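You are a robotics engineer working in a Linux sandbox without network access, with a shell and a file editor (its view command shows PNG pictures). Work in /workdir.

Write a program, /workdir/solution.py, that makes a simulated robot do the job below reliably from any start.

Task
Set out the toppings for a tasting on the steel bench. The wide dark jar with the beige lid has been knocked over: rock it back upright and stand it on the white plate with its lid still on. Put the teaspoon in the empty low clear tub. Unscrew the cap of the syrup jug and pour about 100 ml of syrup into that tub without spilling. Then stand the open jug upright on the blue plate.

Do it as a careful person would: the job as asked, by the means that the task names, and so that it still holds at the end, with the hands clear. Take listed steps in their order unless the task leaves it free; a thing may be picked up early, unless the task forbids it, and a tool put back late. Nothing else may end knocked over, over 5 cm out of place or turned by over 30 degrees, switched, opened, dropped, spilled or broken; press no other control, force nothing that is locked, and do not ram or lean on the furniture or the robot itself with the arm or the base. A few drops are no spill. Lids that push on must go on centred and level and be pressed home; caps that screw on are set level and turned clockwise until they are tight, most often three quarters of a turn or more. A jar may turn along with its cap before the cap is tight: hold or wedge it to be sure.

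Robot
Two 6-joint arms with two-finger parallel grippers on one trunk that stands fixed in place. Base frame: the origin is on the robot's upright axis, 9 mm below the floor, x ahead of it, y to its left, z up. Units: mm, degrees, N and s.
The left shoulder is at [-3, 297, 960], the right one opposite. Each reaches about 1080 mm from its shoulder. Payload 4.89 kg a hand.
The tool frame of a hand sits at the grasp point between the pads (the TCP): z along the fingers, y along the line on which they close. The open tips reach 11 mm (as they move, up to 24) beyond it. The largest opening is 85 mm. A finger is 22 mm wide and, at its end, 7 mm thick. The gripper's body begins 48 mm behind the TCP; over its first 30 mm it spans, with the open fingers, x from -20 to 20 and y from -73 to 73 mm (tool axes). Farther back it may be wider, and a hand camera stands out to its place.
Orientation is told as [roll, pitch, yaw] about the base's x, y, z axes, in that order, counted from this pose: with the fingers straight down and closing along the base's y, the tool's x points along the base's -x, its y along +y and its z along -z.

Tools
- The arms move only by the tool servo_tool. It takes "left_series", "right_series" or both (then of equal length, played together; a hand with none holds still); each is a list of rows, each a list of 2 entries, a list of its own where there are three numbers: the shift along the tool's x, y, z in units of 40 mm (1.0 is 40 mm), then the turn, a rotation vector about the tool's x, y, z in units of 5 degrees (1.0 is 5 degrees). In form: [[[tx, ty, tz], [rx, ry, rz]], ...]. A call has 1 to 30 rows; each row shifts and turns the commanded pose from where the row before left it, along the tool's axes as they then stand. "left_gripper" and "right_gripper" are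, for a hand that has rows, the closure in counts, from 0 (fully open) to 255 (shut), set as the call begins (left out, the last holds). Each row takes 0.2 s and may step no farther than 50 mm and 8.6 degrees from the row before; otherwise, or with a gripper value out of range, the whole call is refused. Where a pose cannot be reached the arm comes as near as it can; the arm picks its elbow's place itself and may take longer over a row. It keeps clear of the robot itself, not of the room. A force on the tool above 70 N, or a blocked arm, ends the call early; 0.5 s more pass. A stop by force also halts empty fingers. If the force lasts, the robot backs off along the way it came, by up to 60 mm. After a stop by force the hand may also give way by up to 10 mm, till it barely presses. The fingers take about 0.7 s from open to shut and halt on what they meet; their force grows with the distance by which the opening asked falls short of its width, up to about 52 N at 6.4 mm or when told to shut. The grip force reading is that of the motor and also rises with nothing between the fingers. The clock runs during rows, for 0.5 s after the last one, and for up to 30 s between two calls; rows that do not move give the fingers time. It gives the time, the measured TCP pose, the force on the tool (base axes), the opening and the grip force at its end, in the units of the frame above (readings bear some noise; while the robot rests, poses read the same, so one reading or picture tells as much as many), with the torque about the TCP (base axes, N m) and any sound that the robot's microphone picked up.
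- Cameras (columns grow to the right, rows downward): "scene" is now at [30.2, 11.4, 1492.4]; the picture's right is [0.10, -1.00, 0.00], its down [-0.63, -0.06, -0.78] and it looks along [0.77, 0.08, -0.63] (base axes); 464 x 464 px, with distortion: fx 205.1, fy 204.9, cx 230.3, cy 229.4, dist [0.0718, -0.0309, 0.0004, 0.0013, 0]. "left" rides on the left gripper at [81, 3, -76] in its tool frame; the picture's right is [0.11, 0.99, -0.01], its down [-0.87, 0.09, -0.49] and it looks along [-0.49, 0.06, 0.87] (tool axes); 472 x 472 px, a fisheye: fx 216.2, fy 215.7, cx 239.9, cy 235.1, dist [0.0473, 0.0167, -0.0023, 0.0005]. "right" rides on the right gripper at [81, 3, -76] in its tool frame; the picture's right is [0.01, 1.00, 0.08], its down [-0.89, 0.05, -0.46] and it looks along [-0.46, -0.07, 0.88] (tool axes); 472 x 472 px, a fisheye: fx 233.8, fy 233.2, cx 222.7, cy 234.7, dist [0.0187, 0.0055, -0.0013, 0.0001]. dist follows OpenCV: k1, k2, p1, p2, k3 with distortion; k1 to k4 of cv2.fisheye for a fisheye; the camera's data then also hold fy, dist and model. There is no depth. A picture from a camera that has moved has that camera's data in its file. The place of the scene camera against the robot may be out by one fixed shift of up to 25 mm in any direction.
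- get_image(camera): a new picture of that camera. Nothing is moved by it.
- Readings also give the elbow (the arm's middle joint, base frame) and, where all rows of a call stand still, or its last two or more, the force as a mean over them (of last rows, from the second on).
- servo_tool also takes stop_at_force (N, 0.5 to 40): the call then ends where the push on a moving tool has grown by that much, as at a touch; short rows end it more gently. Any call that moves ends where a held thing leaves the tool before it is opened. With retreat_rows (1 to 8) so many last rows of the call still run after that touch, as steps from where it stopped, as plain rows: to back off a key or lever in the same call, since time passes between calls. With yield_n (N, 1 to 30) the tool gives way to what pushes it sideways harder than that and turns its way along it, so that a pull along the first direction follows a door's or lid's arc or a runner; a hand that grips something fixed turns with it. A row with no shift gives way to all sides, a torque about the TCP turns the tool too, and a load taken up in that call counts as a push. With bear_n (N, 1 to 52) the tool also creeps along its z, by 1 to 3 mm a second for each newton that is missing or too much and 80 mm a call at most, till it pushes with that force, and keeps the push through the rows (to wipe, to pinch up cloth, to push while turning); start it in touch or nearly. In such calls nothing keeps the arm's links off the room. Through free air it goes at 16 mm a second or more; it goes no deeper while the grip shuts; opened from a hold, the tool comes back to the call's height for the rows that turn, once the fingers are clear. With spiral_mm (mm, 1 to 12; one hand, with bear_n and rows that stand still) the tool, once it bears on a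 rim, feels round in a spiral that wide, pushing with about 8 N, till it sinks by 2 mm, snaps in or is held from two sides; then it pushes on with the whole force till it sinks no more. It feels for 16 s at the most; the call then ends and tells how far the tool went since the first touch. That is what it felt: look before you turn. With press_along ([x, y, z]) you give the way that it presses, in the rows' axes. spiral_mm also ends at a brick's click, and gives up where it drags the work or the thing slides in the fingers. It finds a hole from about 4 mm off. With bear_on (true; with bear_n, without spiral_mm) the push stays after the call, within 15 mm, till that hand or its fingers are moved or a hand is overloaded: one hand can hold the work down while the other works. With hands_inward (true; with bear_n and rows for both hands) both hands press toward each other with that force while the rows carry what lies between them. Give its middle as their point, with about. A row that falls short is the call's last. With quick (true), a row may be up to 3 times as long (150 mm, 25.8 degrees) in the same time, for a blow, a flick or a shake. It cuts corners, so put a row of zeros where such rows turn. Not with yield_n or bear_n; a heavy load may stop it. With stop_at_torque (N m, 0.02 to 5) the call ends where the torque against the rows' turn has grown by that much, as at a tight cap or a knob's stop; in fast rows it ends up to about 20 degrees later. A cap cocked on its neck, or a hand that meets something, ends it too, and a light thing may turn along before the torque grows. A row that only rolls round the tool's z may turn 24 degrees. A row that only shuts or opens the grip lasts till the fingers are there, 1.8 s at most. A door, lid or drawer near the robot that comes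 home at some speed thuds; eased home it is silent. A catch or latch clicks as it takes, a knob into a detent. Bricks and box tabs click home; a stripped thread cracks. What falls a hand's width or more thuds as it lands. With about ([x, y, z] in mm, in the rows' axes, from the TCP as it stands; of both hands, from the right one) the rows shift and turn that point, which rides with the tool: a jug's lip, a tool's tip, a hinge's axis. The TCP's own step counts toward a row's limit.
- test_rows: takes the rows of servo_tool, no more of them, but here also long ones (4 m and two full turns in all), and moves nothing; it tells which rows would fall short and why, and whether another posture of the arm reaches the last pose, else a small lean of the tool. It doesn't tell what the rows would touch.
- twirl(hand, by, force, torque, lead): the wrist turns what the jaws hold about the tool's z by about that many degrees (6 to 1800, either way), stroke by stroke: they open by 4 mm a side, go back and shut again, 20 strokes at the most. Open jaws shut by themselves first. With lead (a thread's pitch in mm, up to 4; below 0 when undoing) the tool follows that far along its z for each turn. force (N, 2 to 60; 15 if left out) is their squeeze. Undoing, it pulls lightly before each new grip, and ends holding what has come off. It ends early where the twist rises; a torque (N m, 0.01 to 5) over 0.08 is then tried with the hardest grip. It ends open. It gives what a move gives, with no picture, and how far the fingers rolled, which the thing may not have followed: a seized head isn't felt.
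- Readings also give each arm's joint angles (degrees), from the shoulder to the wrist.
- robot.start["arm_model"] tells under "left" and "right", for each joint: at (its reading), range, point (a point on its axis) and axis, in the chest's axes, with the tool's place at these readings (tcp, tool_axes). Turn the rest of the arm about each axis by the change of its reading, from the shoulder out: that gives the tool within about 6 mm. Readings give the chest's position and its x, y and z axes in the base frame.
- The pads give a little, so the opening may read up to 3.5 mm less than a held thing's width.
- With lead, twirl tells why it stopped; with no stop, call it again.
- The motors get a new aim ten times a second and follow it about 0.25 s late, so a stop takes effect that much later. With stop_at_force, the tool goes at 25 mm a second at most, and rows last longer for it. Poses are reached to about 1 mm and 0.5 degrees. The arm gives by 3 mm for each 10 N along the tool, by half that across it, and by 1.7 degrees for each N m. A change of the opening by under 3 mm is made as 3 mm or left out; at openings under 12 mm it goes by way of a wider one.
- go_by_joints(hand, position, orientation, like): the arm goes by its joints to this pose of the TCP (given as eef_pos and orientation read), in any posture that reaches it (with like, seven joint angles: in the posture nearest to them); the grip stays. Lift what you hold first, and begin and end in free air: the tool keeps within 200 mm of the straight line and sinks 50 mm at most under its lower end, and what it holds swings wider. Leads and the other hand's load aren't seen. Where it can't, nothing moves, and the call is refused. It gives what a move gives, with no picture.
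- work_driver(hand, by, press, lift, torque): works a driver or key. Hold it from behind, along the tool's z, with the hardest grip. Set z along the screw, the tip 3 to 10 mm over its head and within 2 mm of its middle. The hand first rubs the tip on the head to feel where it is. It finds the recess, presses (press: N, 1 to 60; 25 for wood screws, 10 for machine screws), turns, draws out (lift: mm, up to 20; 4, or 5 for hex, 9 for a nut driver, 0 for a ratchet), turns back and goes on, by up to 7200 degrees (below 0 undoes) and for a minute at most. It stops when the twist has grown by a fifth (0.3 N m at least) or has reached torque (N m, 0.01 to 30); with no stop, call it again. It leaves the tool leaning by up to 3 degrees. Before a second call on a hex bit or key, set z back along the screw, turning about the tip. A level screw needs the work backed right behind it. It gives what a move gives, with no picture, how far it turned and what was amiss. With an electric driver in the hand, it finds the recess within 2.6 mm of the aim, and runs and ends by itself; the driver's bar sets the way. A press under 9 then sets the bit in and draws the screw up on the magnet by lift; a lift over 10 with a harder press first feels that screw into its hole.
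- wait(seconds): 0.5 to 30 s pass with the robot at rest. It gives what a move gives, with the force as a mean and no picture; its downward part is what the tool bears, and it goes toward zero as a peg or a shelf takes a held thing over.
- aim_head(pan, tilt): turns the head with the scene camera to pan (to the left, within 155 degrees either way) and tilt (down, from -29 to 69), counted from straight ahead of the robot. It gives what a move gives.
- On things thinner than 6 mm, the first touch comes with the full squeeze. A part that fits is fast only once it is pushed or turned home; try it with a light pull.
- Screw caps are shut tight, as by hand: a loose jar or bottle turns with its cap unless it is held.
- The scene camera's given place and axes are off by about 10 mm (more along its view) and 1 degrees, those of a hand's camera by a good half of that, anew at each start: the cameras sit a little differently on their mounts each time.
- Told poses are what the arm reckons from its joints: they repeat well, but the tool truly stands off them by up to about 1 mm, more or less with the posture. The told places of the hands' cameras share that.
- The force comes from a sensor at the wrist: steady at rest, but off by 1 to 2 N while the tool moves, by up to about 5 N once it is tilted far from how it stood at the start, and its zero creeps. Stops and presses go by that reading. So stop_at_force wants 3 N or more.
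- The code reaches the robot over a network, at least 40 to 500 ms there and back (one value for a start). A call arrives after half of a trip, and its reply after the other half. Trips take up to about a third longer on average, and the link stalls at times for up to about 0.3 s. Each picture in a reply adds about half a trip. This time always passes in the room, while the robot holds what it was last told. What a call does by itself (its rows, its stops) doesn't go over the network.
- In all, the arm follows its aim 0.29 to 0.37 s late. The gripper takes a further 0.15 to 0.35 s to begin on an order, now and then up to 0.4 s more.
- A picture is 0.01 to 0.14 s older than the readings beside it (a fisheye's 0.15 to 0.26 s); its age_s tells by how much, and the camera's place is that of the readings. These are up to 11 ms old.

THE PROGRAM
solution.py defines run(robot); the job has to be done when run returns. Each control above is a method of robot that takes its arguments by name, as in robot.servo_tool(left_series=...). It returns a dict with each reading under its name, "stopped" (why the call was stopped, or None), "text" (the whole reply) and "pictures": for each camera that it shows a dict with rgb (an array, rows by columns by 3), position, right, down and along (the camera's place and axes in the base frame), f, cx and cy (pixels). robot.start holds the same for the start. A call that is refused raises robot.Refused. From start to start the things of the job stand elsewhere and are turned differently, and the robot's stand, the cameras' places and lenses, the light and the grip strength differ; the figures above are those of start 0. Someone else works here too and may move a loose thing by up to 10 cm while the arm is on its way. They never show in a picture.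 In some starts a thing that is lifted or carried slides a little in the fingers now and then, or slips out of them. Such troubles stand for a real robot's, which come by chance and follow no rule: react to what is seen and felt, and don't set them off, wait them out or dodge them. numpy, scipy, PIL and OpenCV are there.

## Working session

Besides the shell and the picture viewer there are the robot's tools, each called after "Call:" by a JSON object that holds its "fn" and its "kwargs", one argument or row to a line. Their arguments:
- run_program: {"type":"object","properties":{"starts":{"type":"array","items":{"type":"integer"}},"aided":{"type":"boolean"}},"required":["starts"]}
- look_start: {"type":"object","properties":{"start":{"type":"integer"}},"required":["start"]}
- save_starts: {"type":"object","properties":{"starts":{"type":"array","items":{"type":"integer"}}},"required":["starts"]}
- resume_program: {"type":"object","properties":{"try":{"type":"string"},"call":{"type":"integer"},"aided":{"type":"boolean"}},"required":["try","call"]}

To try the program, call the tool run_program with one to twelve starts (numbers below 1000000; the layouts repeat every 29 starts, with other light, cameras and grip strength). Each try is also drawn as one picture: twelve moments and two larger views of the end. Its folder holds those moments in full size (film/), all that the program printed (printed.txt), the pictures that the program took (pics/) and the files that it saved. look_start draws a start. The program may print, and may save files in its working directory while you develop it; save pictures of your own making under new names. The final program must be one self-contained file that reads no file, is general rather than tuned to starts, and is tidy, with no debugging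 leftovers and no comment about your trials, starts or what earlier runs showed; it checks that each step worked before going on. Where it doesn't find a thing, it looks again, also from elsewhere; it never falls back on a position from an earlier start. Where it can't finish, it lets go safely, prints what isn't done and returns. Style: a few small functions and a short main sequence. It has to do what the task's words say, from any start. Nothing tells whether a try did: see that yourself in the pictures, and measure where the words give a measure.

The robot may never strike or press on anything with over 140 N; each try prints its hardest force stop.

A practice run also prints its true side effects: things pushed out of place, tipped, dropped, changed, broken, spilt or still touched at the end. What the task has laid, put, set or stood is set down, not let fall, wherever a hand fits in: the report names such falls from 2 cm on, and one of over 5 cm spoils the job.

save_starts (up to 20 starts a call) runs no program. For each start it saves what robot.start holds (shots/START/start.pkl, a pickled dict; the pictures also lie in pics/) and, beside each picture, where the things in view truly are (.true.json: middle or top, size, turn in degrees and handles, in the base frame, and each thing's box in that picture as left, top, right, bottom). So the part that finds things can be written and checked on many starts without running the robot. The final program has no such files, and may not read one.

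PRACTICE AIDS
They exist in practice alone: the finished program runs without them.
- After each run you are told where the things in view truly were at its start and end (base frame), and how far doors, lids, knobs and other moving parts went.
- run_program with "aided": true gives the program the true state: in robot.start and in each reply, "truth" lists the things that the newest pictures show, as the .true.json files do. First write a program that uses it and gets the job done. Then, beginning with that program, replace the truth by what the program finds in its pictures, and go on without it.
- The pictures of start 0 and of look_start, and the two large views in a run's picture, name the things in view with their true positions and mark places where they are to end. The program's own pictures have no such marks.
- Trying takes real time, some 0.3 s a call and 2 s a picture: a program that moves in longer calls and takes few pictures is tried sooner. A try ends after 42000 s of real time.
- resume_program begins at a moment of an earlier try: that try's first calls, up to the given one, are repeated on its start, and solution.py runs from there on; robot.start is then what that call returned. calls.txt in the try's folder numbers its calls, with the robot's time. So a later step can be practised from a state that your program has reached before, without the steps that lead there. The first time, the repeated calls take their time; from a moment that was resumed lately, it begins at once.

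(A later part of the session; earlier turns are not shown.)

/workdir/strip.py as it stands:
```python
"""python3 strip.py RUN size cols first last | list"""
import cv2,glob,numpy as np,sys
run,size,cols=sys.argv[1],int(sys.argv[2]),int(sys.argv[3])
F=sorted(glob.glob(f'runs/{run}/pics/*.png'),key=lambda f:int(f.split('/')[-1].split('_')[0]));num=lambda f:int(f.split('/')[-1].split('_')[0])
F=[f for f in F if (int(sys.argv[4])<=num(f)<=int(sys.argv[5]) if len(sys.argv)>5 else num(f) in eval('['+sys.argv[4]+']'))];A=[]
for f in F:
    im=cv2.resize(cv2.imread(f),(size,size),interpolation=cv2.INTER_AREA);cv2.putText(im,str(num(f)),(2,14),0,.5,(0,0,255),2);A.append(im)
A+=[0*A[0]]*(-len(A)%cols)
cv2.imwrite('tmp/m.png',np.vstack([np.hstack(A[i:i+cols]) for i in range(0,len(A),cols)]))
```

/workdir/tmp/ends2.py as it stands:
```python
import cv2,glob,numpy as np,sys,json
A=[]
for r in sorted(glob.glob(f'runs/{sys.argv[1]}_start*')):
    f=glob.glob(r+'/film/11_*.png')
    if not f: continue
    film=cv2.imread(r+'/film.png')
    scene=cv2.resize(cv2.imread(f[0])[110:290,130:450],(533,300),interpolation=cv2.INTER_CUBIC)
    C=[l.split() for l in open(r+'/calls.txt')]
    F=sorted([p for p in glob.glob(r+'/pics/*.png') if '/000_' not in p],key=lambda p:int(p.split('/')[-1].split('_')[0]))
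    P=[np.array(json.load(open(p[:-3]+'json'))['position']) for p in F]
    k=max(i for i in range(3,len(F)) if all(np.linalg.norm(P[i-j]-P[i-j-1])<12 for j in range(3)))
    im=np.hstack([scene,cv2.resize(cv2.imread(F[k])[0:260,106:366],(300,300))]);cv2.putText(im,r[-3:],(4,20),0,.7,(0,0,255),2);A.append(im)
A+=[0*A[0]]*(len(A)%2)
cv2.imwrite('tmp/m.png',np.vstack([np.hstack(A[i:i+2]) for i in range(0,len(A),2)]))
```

Call:
{"fn": "run_program", "kwargs": {
  "starts": [662,663,664,665,666,667,668,669,670,671,672,673]
}}

```text
start 662: the simulator could not run this start; take another

start 663: the program ran to its end; ended at 601 s after 305 calls; force stops 0; side effects: none; picture: runs/076_start663/film.png
truly, at the start (base frame, mm): hazelnut spread jar middle [912.0, 268.0, 910.0], turned 38.0 degrees; side plate middle [872.0, 416.0, 867.0], turned 14.0 degrees; maple syrup jug middle [858.0, 157.0, 960.0], turned -9.0 degrees; portion tub middle [726.0, -222.0, 888.0], turned -139.0 degrees; side plate middle [948.0, -70.0, 867.0], turned 107.0 degrees; teaspoon middle [865.0, -405.0, 864.0], turned -158.0 degrees
truly, at the end (base frame, mm): hazelnut spread jar middle [865.0, 435.0, 941.0], turned -123.0 degrees; side plate middle [864.0, 438.0, 867.0], turned 15.0 degrees; maple syrup jug middle [953.0, -68.0, 966.0], turned 100.0 degrees; portion tub middle [726.0, -222.0, 888.0], turned -139.0 degrees; side plate middle [948.0, -70.0, 867.0], turned 107.0 degrees; teaspoon middle [746.0, -219.0, 903.0], turned -172.0 degrees
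truly, parts that move: shop scale tare button slides from 0 (shut) to 2 (open) mm: -0 at the start, -0 to -0 on the way, -0 at the end; sample drawer slides from 0 (shut) to 360 (open) mm: 0 at the start, 0 to 0 on the way, 0 at the end; sealer time dial turns from 0 (shut) to 180 (open) degrees: 0 at the start, 0 to 0 on the way, 0 at the end; sealer arm turns from 0 (shut) to 20 (open) degrees: -0 at the start, -0 to -0 on the way, -0 at the end; ticket drawer slides from 0 (shut) to 360 (open) mm: 0 at the start, 0 to 0 on the way, 0 at the end
The tasting is set out, with about 98 ml of syrup.

start 664: the program ran to its end; ended at 895 s after 424 calls; force stops 1, the hardest at 70 N; side effects: none; picture: runs/076_start664/film.png
truly, at the start (base frame, mm): hazelnut spread jar middle [819.0, 283.0, 902.0], turned 97.0 degrees; side plate middle [766.0, 547.0, 866.0], turned 5.0 degrees; maple syrup jug middle [805.0, -14.0, 959.0], turned 89.0 degrees; portion tub middle [812.0, -208.0, 886.0], turned 100.0 degrees; side plate middle [1018.0, 9.0, 866.0], turned -24.0 degrees; teaspoon middle [961.0, -285.0, 863.0], turned -145.0 degrees; jar lid middle [750.0, 274.0, 902.0], turned 97.0 degrees; jug cap middle [805.0, -18.0, 1054.0], turned 112.0 degrees
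truly, at the end (base frame, mm): hazelnut spread jar middle [767.0, 548.0, 940.0], turned 109.0 degrees; side plate middle [766.0, 547.0, 866.0], turned 5.0 degrees; maple syrup jug middle [1016.0, 10.0, 965.0], turned 163.0 degrees; portion tub middle [812.0, -209.0, 886.0], turned 100.0 degrees; side plate middle [1019.0, 9.0, 866.0], turned -24.0 degrees; teaspoon middle [831.0, -202.0, 901.0], turned -160.0 degrees; mini oven door middle [138.0, -808.0, 1019.0], turned to -0.0 degrees (shut 0.0, open 88.0)
truly, parts that move: mini oven door turns from 0 (shut) to 88 (open) degrees: -0 at the start, -0 to -0 on the way, -0 at the end; sample drawer slides from 0 (shut) to 360 (open) mm: 0 at the start, 0 to 0 on the way, 0 at the end; shop scale tare button slides from 0 (shut) to 2 (open) mm: -0 at the start, -0 to -0 on the way, -0 at the end; ticket drawer slides from 0 (shut) to 360 (open) mm: 0 at the start, 0 to 0 on the way, 0 at the end; sealer time dial turns from 0 (shut) to 180 (open) degrees: 0 at the start, 0 to 0 on the way, 0 at the end; sealer arm turns from 0 (shut) to 20 (open) degrees: -0 at the start, -0 to -0 on the way, -0 at the end; print key slides from 0 (shut) to 2 (open) mm: -0 at the start, -0 to -0 on the way, -0 at the end
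Looking again, as the left arm stopped in row 7 (left hand): the force on the tool passed its limit at 70 N (the readings are from after the stop); the commanded pose is now the measured one.
Looking again, as the left arm stopped in row 6 (left hand): the held thing left the tool; the commanded pose is now the measured one.
Looking again, as the left arm stopped in row 5 (left hand): the held thing left the tool; the commanded pose is now the measured one.
The tasting is set out, with about 103 ml of syrup.

start 665: the program ran to its end; ended at 597 s after 300 calls; force stops 0; side effects: none; picture: runs/076_start665/film.png
truly, at the start (base frame, mm): hazelnut spread jar middle [867.0, 218.0, 897.0], turned 84.0 degrees; side plate middle [900.0, 515.0, 861.0], turned -44.0 degrees; maple syrup jug middle [775.0, 27.0, 954.0], turned 55.0 degrees; portion tub middle [807.0, -365.0, 882.0], turned -58.0 degrees; side plate middle [1052.0, -199.0, 861.0], turned -18.0 degrees; teaspoon middle [760.0, -530.0, 858.0], turned -115.0 degrees
truly, at the end (base frame, mm): hazelnut spread jar middle [902.0, 516.0, 935.0], turned 142.0 degrees; side plate middle [900.0, 515.0, 861.0], turned -44.0 degrees; maple syrup jug middle [1055.0, -193.0, 960.0], turned 78.0 degrees; portion tub middle [807.0, -365.0, 882.0], turned -58.0 degrees; side plate middle [1052.0, -199.0, 861.0], turned -18.0 degrees; teaspoon middle [825.0, -357.0, 897.0], turned -160.0 degrees
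truly, parts that move: sample drawer slides from 0 (shut) to 360 (open) mm: 0 at the start, 0 to 0 on the way, 0 at the end; shop scale tare button slides from 0 (shut) to 2 (open) mm: -0 at the start, -0 to -0 on the way, -0 at the end; ticket drawer slides from 0 (shut) to 360 (open) mm: 0 at the start, 0 to 0 on the way, 0 at the end; sealer time dial turns from 0 (shut) to 180 (open) degrees: 0 at the start, 0 to 0 on the way, 0 at the end; sealer arm turns from 0 (shut) to 20 (open) degrees: -0 at the start, -0 to -0 on the way, -0 at the end; print key slides from 0 (shut) to 2 (open) mm: -0 at the start, -0 to -0 on the way, -0 at the end; sweets key slides from 0 (shut) to 2 (open) mm: -0 at the start, -0 to -0 on the way, -0 at the end; pastry key slides from 0 (shut) to 2 (open) mm: -0 at the start, -0 to -0 on the way, -0 at the end
The tasting is set out, with about 103 ml of syrup.

start 666: the program ran to its end; ended at 565 s after 292 calls; force stops 0; side effects: none; picture: runs/076_start666/film.png
truly, at the start (base frame, mm): hazelnut spread jar middle [823.0, 178.0, 902.0], turned 95.0 degrees; side plate middle [674.0, 320.0, 866.0], turned -100.0 degrees; maple syrup jug middle [696.0, -220.0, 959.0], turned 83.0 degrees; portion tub middle [857.0, -310.0, 886.0], turned -178.0 degrees; side plate middle [1020.0, -144.0, 866.0], turned -154.0 degrees; teaspoon middle [737.0, -365.0, 863.0], turned -124.0 degrees; jug cap middle [695.0, -224.0, 1054.0], turned 83.0 degrees
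truly, at the end (base frame, mm): hazelnut spread jar middle [676.0, 318.0, 940.0], turned 105.0 degrees; side plate middle [674.0, 320.0, 866.0], turned -100.0 degrees; maple syrup jug middle [1022.0, -135.0, 965.0], turned 84.0 degrees; portion tub middle [858.0, -309.0, 886.0], turned -178.0 degrees; side plate middle [1020.0, -144.0, 866.0], turned -154.0 degrees; teaspoon middle [881.0, -298.0, 904.0], turned -154.0 degrees
truly, parts that move: sample drawer slides from 0 (shut) to 360 (open) mm: 0 at the start, 0 to 0 on the way, 0 at the end; sealer time dial turns from 0 (shut) to 180 (open) degrees: 0 at the start, 0 to 0 on the way, 0 at the end; sealer arm turns from 0 (shut) to 20 (open) degrees: -0 at the start, -0 to -0 on the way, -0 at the end; shop scale tare button slides from 0 (shut) to 2 (open) mm: -0 at the start, -0 to -0 on the way, -0 at the end; ticket drawer slides from 0 (shut) to 360 (open) mm: 0 at the start, 0 to 0 on the way, 0 at the end
The tasting is set out, with about 95 ml of syrup.

start 667: the program ran to its end; ended at 643 s after 313 calls; force stops 0; side effects: none; picture: runs/076_start667/film.png
truly, at the start (base frame, mm): hazelnut spread jar middle [803.0, 175.0, 904.0], turned 92.0 degrees; side plate middle [765.0, 332.0, 869.0], turned -107.0 degrees; maple syrup jug middle [760.0, -9.0, 961.0], turned -146.0 degrees; portion tub middle [716.0, -272.0, 889.0], turned 53.0 degrees; side plate middle [1022.0, 15.0, 869.0], turned -164.0 degrees; teaspoon middle [948.0, -385.0, 866.0], turned 100.0 degrees; jug cap middle [763.0, -7.0, 1057.0], turned -96.0 degrees
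truly, at the end (base frame, mm): hazelnut spread jar middle [766.0, 332.0, 942.0], turned 115.0 degrees; side plate middle [765.0, 332.0, 869.0], turned -107.0 degrees; maple syrup jug middle [1020.0, 13.0, 967.0], turned 167.0 degrees; portion tub middle [716.0, -272.0, 889.0], turned 53.0 degrees; side plate middle [1022.0, 15.0, 869.0], turned -164.0 degrees; teaspoon middle [719.0, -292.0, 904.0], turned 100.0 degrees
truly, parts that move: sample drawer slides from 0 (shut) to 360 (open) mm: 0 at the start, 0 to 0 on the way, 0 at the end; shop scale tare button slides from 0 (shut) to 2 (open) mm: -0 at the start, -0 to -0 on the way, -0 at the end; sealer time dial turns from 0 (shut) to 180 (open) degrees: 0 at the start, 0 to 0 on the way, 0 at the end; sealer arm turns from 0 (shut) to 20 (open) degrees: -0 at the start, -0 to -0 on the way, -0 at the end; ticket drawer slides from 0 (shut) to 360 (open) mm: 0 at the start, 0 to 0 on the way, 0 at the end
The tasting is set out, with about 98 ml of syrup.

start 668: the program ran to its end; ended at 617 s after 292 calls; force stops 0; side effects: none; picture: runs/076_start668/film.png
truly, at the start (base frame, mm): hazelnut spread jar middle [876.0, 167.0, 901.0], turned 82.0 degrees; side plate middle [815.0, 454.0, 865.0], turned -91.0 degrees; maple syrup jug middle [833.0, -11.0, 958.0], turned 165.0 degrees; portion tub middle [741.0, -433.0, 886.0], turned -108.0 degrees; side plate middle [1009.0, -75.0, 865.0], turned 2.0 degrees; teaspoon middle [945.0, -224.0, 862.0], turned 17.0 degrees; jug cap middle [836.0, -12.0, 1053.0], turned 165.0 degrees
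truly, at the end (base frame, mm): hazelnut spread jar middle [815.0, 453.0, 939.0], turned 143.0 degrees; side plate middle [815.0, 454.0, 865.0], turned -91.0 degrees; maple syrup jug middle [1003.0, -68.0, 964.0], turned 118.0 degrees; portion tub middle [741.0, -433.0, 886.0], turned -108.0 degrees; side plate middle [1009.0, -75.0, 865.0], turned 2.0 degrees; teaspoon middle [721.0, -438.0, 901.0], turned 18.0 degrees
truly, parts that move: sample drawer slides from 0 (shut) to 360 (open) mm: 0 at the start, 0 to 0 on the way, 0 at the end; shop scale tare button slides from 0 (shut) to 2 (open) mm: -0 at the start, -0 to -0 on the way, -0 at the end; ticket drawer slides from 0 (shut) to 360 (open) mm: 0 at the start, 0 to 0 on the way, 0 at the end; sealer time dial turns from 0 (shut) to 180 (open) degrees: 0 at the start, 0 to 0 on the way, 0 at the end; sealer arm turns from 0 (shut) to 20 (open) degrees: -0 at the start, -0 to -0 on the way, -0 at the end
The tasting is set out, with about 100 ml of syrup.

start 669: the program ran to its end; ended at 705 s after 332 calls; force stops 0; side effects: none; picture: runs/076_start669/film.png
truly, at the start (base frame, mm): hazelnut spread jar middle [825.0, 116.0, 892.0], turned 77.0 degrees; side plate middle [810.0, 309.0, 857.0], turned -172.0 degrees; maple syrup jug middle [680.0, 95.0, 949.0], turned 94.0 degrees; portion tub middle [679.0, -362.0, 877.0], turned 46.0 degrees; side plate middle [981.0, -124.0, 857.0], turned -167.0 degrees; teaspoon middle [797.0, -397.0, 854.0], turned 47.0 degrees; jug cap middle [681.0, 92.0, 1045.0], turned 141.0 degrees
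truly, at the end (base frame, mm): hazelnut spread jar middle [810.0, 308.0, 930.0], turned -97.0 degrees; side plate middle [810.0, 308.0, 857.0], turned -172.0 degrees; maple syrup jug middle [979.0, -122.0, 955.0], turned 124.0 degrees; portion tub middle [679.0, -362.0, 877.0], turned 46.0 degrees; side plate middle [980.0, -125.0, 857.0], turned -167.0 degrees; teaspoon middle [666.0, -377.0, 892.0], turned 46.0 degrees
truly, parts that move: sample drawer slides from 0 (shut) to 360 (open) mm: 0 at the start, 0 to 0 on the way, 0 at the end; shop scale tare button slides from 0 (shut) to 2 (open) mm: -0 at the start, -0 to -0 on the way, -0 at the end; sealer time dial turns from 0 (shut) to 180 (open) degrees: 0 at the start, 0 to 0 on the way, 0 at the end; sealer arm turns from 0 (shut) to 20 (open) degrees: -0 at the start, -0 to -0 on the way, -0 at the end; ticket drawer slides from 0 (shut) to 360 (open) mm: 0 at the start, 0 to 0 on the way, 0 at the end
Looking again, as the jug was in the way.
The tasting is set out, with about 97 ml of syrup.

start 670: the simulator could not run this start; take another

start 671: the simulator could not run this start; take another

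start 672: the program ran to its end; ended at 684 s after 285 calls; force stops 0; side effects: none; picture: runs/076_start672/film.png
truly, at the start (base frame, mm): hazelnut spread jar middle [799.0, 51.0, 894.0], turned -82.0 degrees; side plate middle [897.0, 207.0, 859.0], turned 98.0 degrees; maple syrup jug middle [850.0, -75.0, 951.0], turned 51.0 degrees; portion tub middle [758.0, -331.0, 879.0], turned -173.0 degrees; side plate middle [943.0, -308.0, 859.0], turned -102.0 degrees; teaspoon middle [726.0, -518.0, 856.0], turned -4.0 degrees; jar lid middle [730.0, 41.0, 894.0], turned -82.0 degrees
truly, at the end (base frame, mm): hazelnut spread jar middle [897.0, 205.0, 932.0], turned 44.0 degrees; side plate middle [897.0, 207.0, 859.0], turned 98.0 degrees; maple syrup jug middle [941.0, -309.0, 957.0], turned 121.0 degrees; portion tub middle [760.0, -331.0, 879.0], turned -172.0 degrees; side plate middle [943.0, -308.0, 859.0], turned -102.0 degrees; teaspoon middle [740.0, -335.0, 894.0], turned 10.0 degrees
truly, parts that move: sample drawer slides from 0 (shut) to 360 (open) mm: 0 at the start, 0 to 0 on the way, 0 at the end; shop scale tare button slides from 0 (shut) to 2 (open) mm: -0 at the start, -0 to -0 on the way, -0 at the end; sealer time dial turns from 0 (shut) to 180 (open) degrees: 0 at the start, 0 to 0 on the way, 0 at the end; sealer arm turns from 0 (shut) to 20 (open) degrees: -0 at the start, -0 to -0 on the way, -0 at the end; ticket drawer slides from 0 (shut) to 360 (open) mm: 0 at the start, 0 to 0 on the way, 0 at the end
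The tasting is set out, with about 98 ml of syrup.

start 673: the program ran to its end; ended at 657 s after 321 calls; force stops 0; side effects: none; picture: runs/076_start673/film.png
truly, at the start (base frame, mm): hazelnut spread jar middle [907.0, 44.0, 894.0], turned -85.0 degrees; side plate middle [763.0, 282.0, 858.0], turned -164.0 degrees; maple syrup jug middle [766.0, 58.0, 950.0], turned -117.0 degrees; portion tub middle [723.0, -410.0, 878.0], turned 132.0 degrees; side plate middle [1033.0, -197.0, 858.0], turned -59.0 degrees; teaspoon middle [868.0, -574.0, 855.0], turned -151.0 degrees
truly, at the end (base frame, mm): hazelnut spread jar middle [765.0, 280.0, 932.0], turned 58.0 degrees; side plate middle [763.0, 282.0, 858.0], turned -164.0 degrees; maple syrup jug middle [1030.0, -193.0, 957.0], turned 116.0 degrees; portion tub middle [722.0, -410.0, 878.0], turned 132.0 degrees; side plate middle [1033.0, -197.0, 858.0], turned -59.0 degrees; teaspoon middle [743.0, -409.0, 893.0], turned 179.0 degrees
truly, parts that move: sample drawer slides from 0 (shut) to 360 (open) mm: 0 at the start, 0 to 0 on the way, 0 at the end; sealer arm turns from 0 (shut) to 20 (open) degrees: -0 at the start, -0 to -0 on the way, -0 at the end; sealer time dial turns from 0 (shut) to 180 (open) degrees: 0 at the start, 0 to 0 on the way, 0 at the end; shop scale tare button slides from 0 (shut) to 2 (open) mm: -0 at the start, -0 to -0 on the way, -0 at the end; ticket drawer slides from 0 (shut) to 360 (open) mm: 0 at the start, 0 to 0 on the way, 0 at the end
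Looking again, as the jug was in the way.
The tasting is set out, with about 101 ml of syrup.
```

```bash
cd /workdir; cmp solution.py tmp/final_075.py && echo same; python3 tmp/ends2.py 076; cp tmp/m.png tmp/a.png; python3 strip.py 076_start664 160 10 170 470; grep -v "servo_tool$\|get_image$" runs/076_start664/calls.txt | head -20
```

```text
same
170 361.4 s wait
176 380.5 s wait
181 393.3 s wait
```

View /workdir/tmp/a.png

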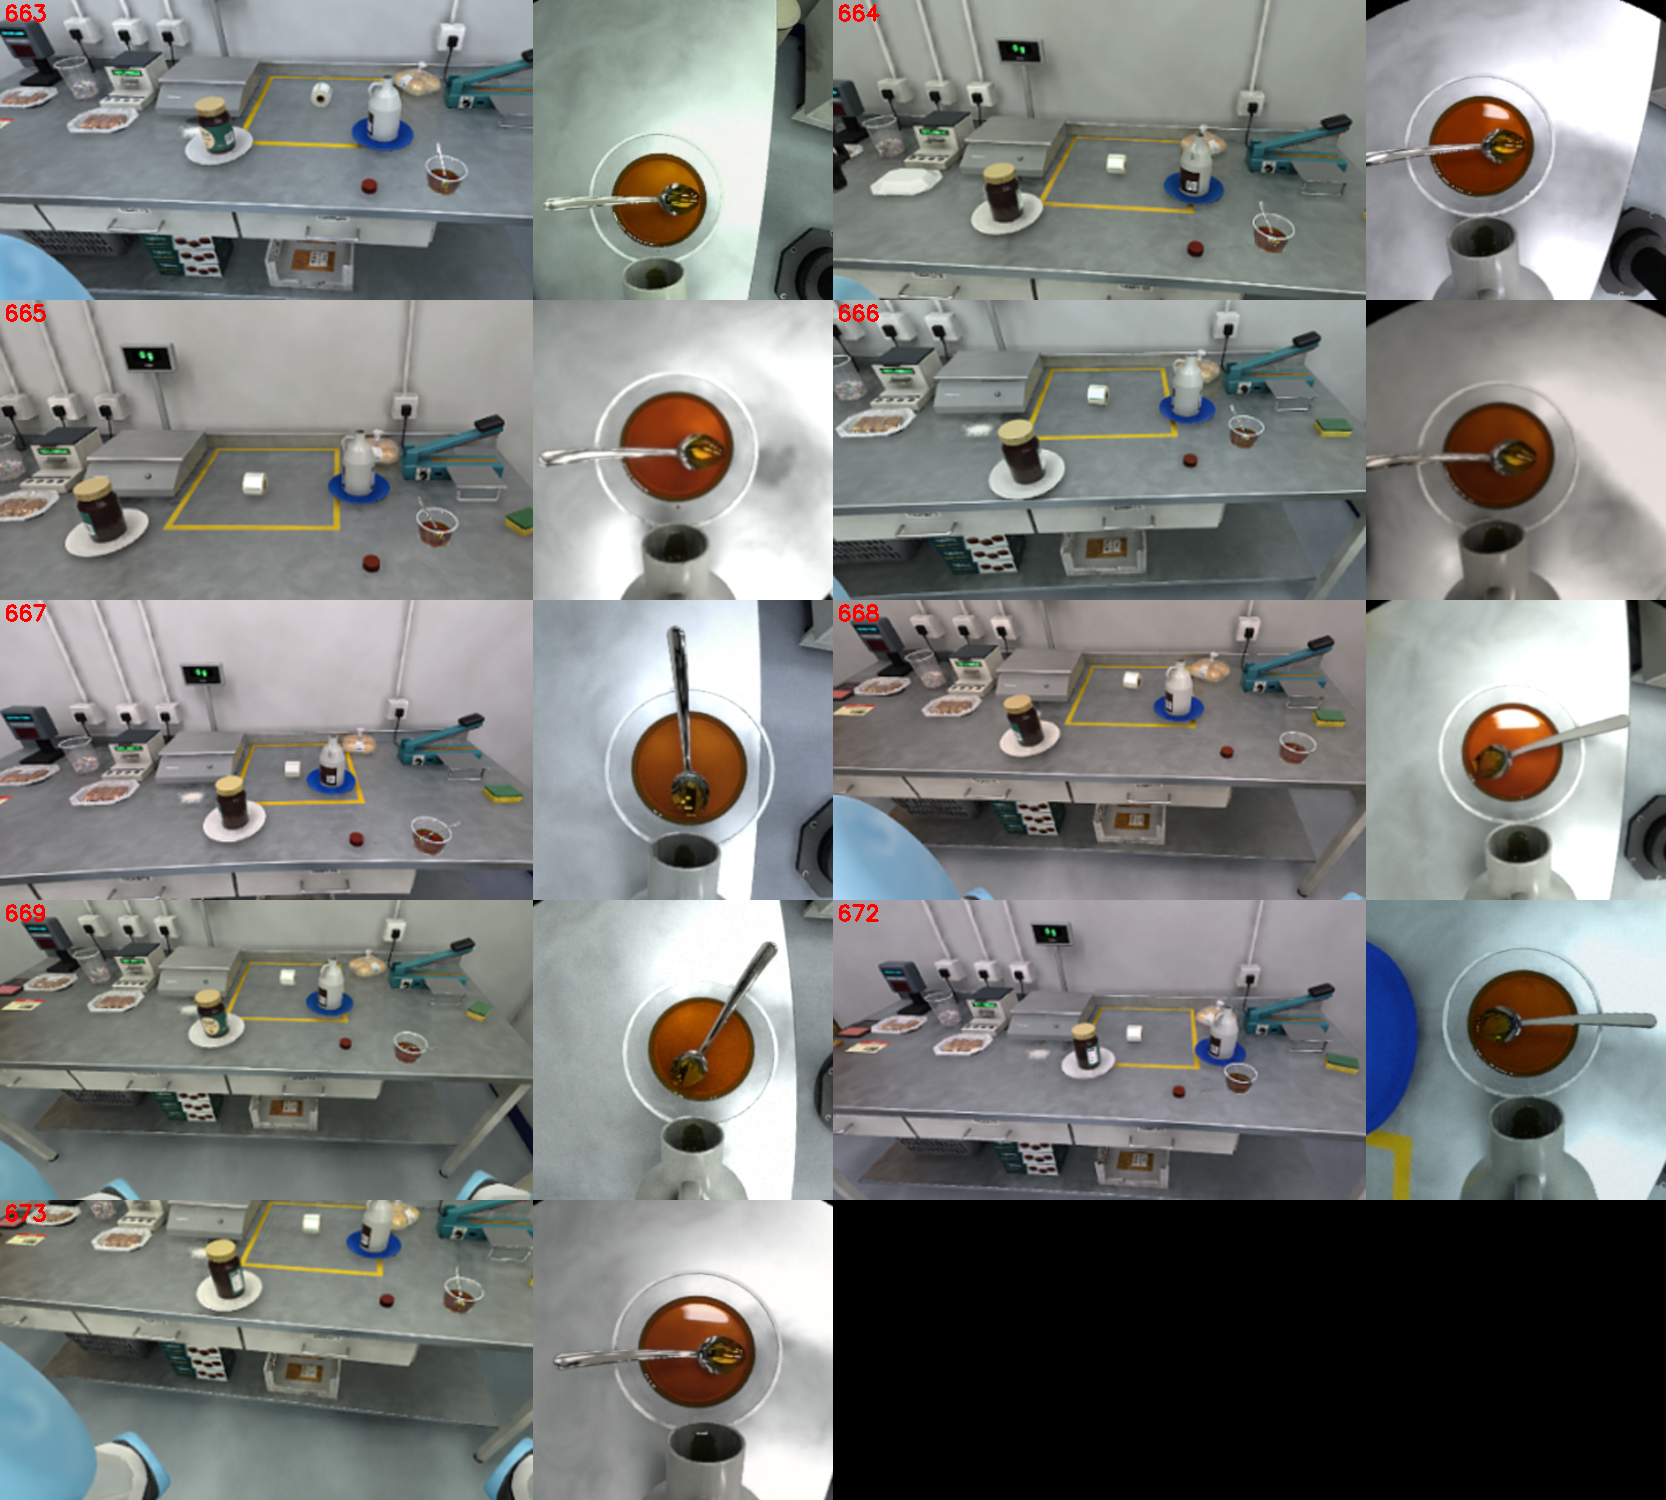

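View /workdir/tmp/m.png

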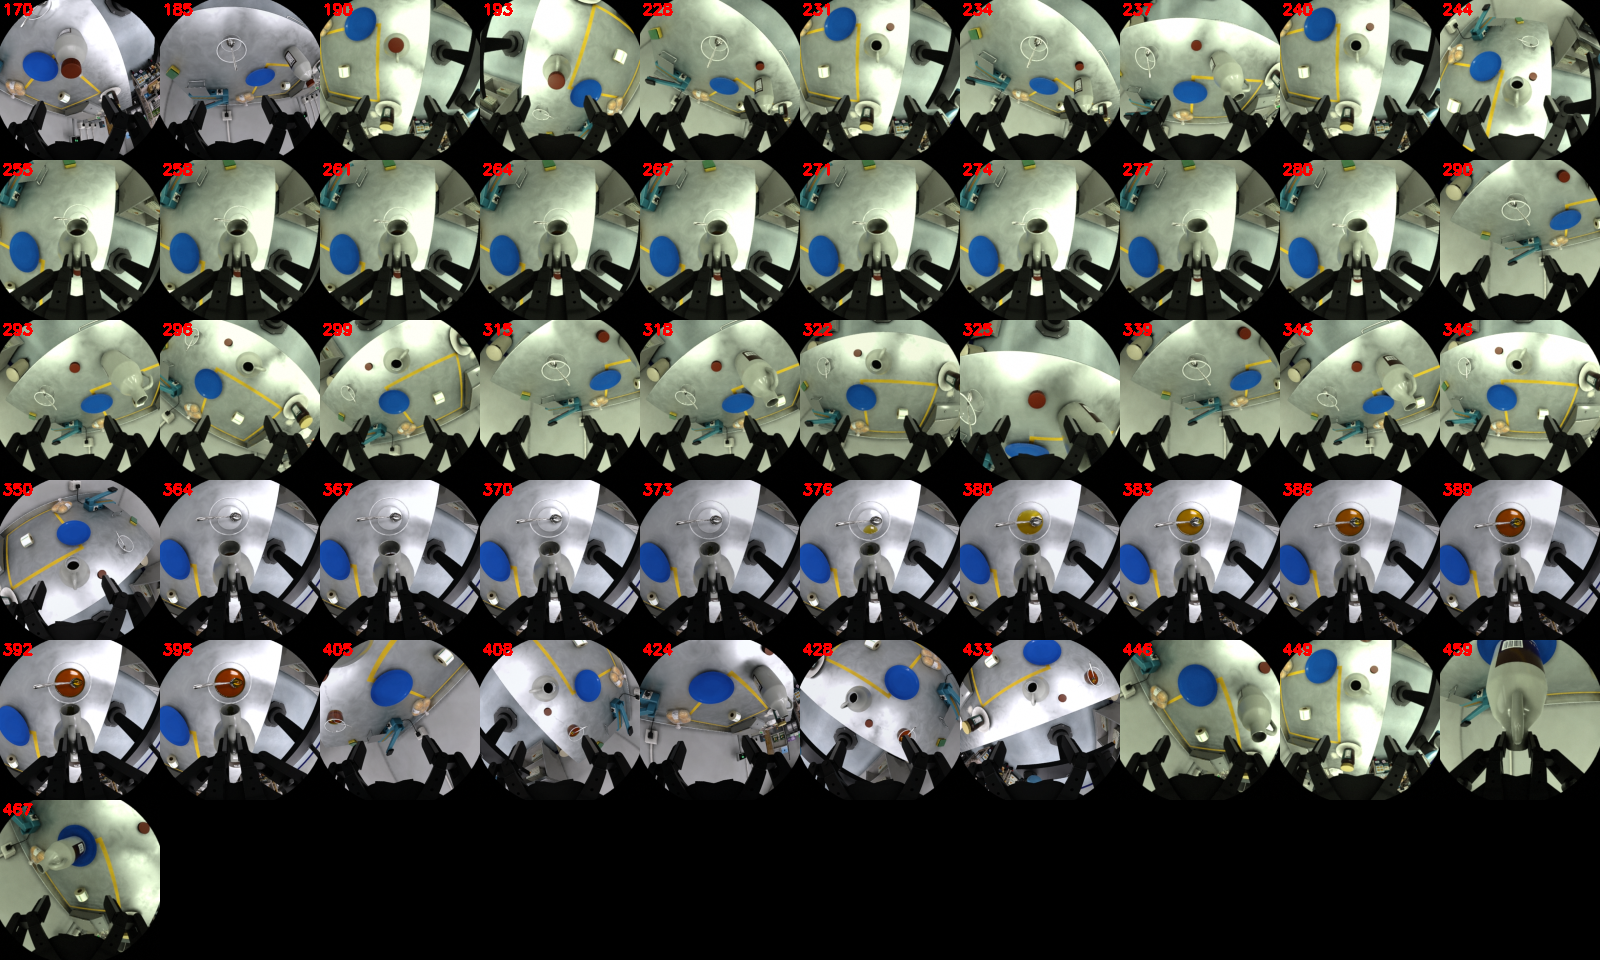

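```bash
cd /workdir && cmp solution.py tmp/final_075.py && echo same && python3 -m py_compile solution.py && echo compiles && wc -l solution.py && grep -nE "open\(|pickle|truth|imwrite|\.save\(" solution.py; ls -d */ | head -30
```

```text
same
compiles
1403 solution.py
__pycache__/
dev/
pics/
runs/
shots/
src/
src_before_spiral/
src_before_veil/
start0/
tmp/
```

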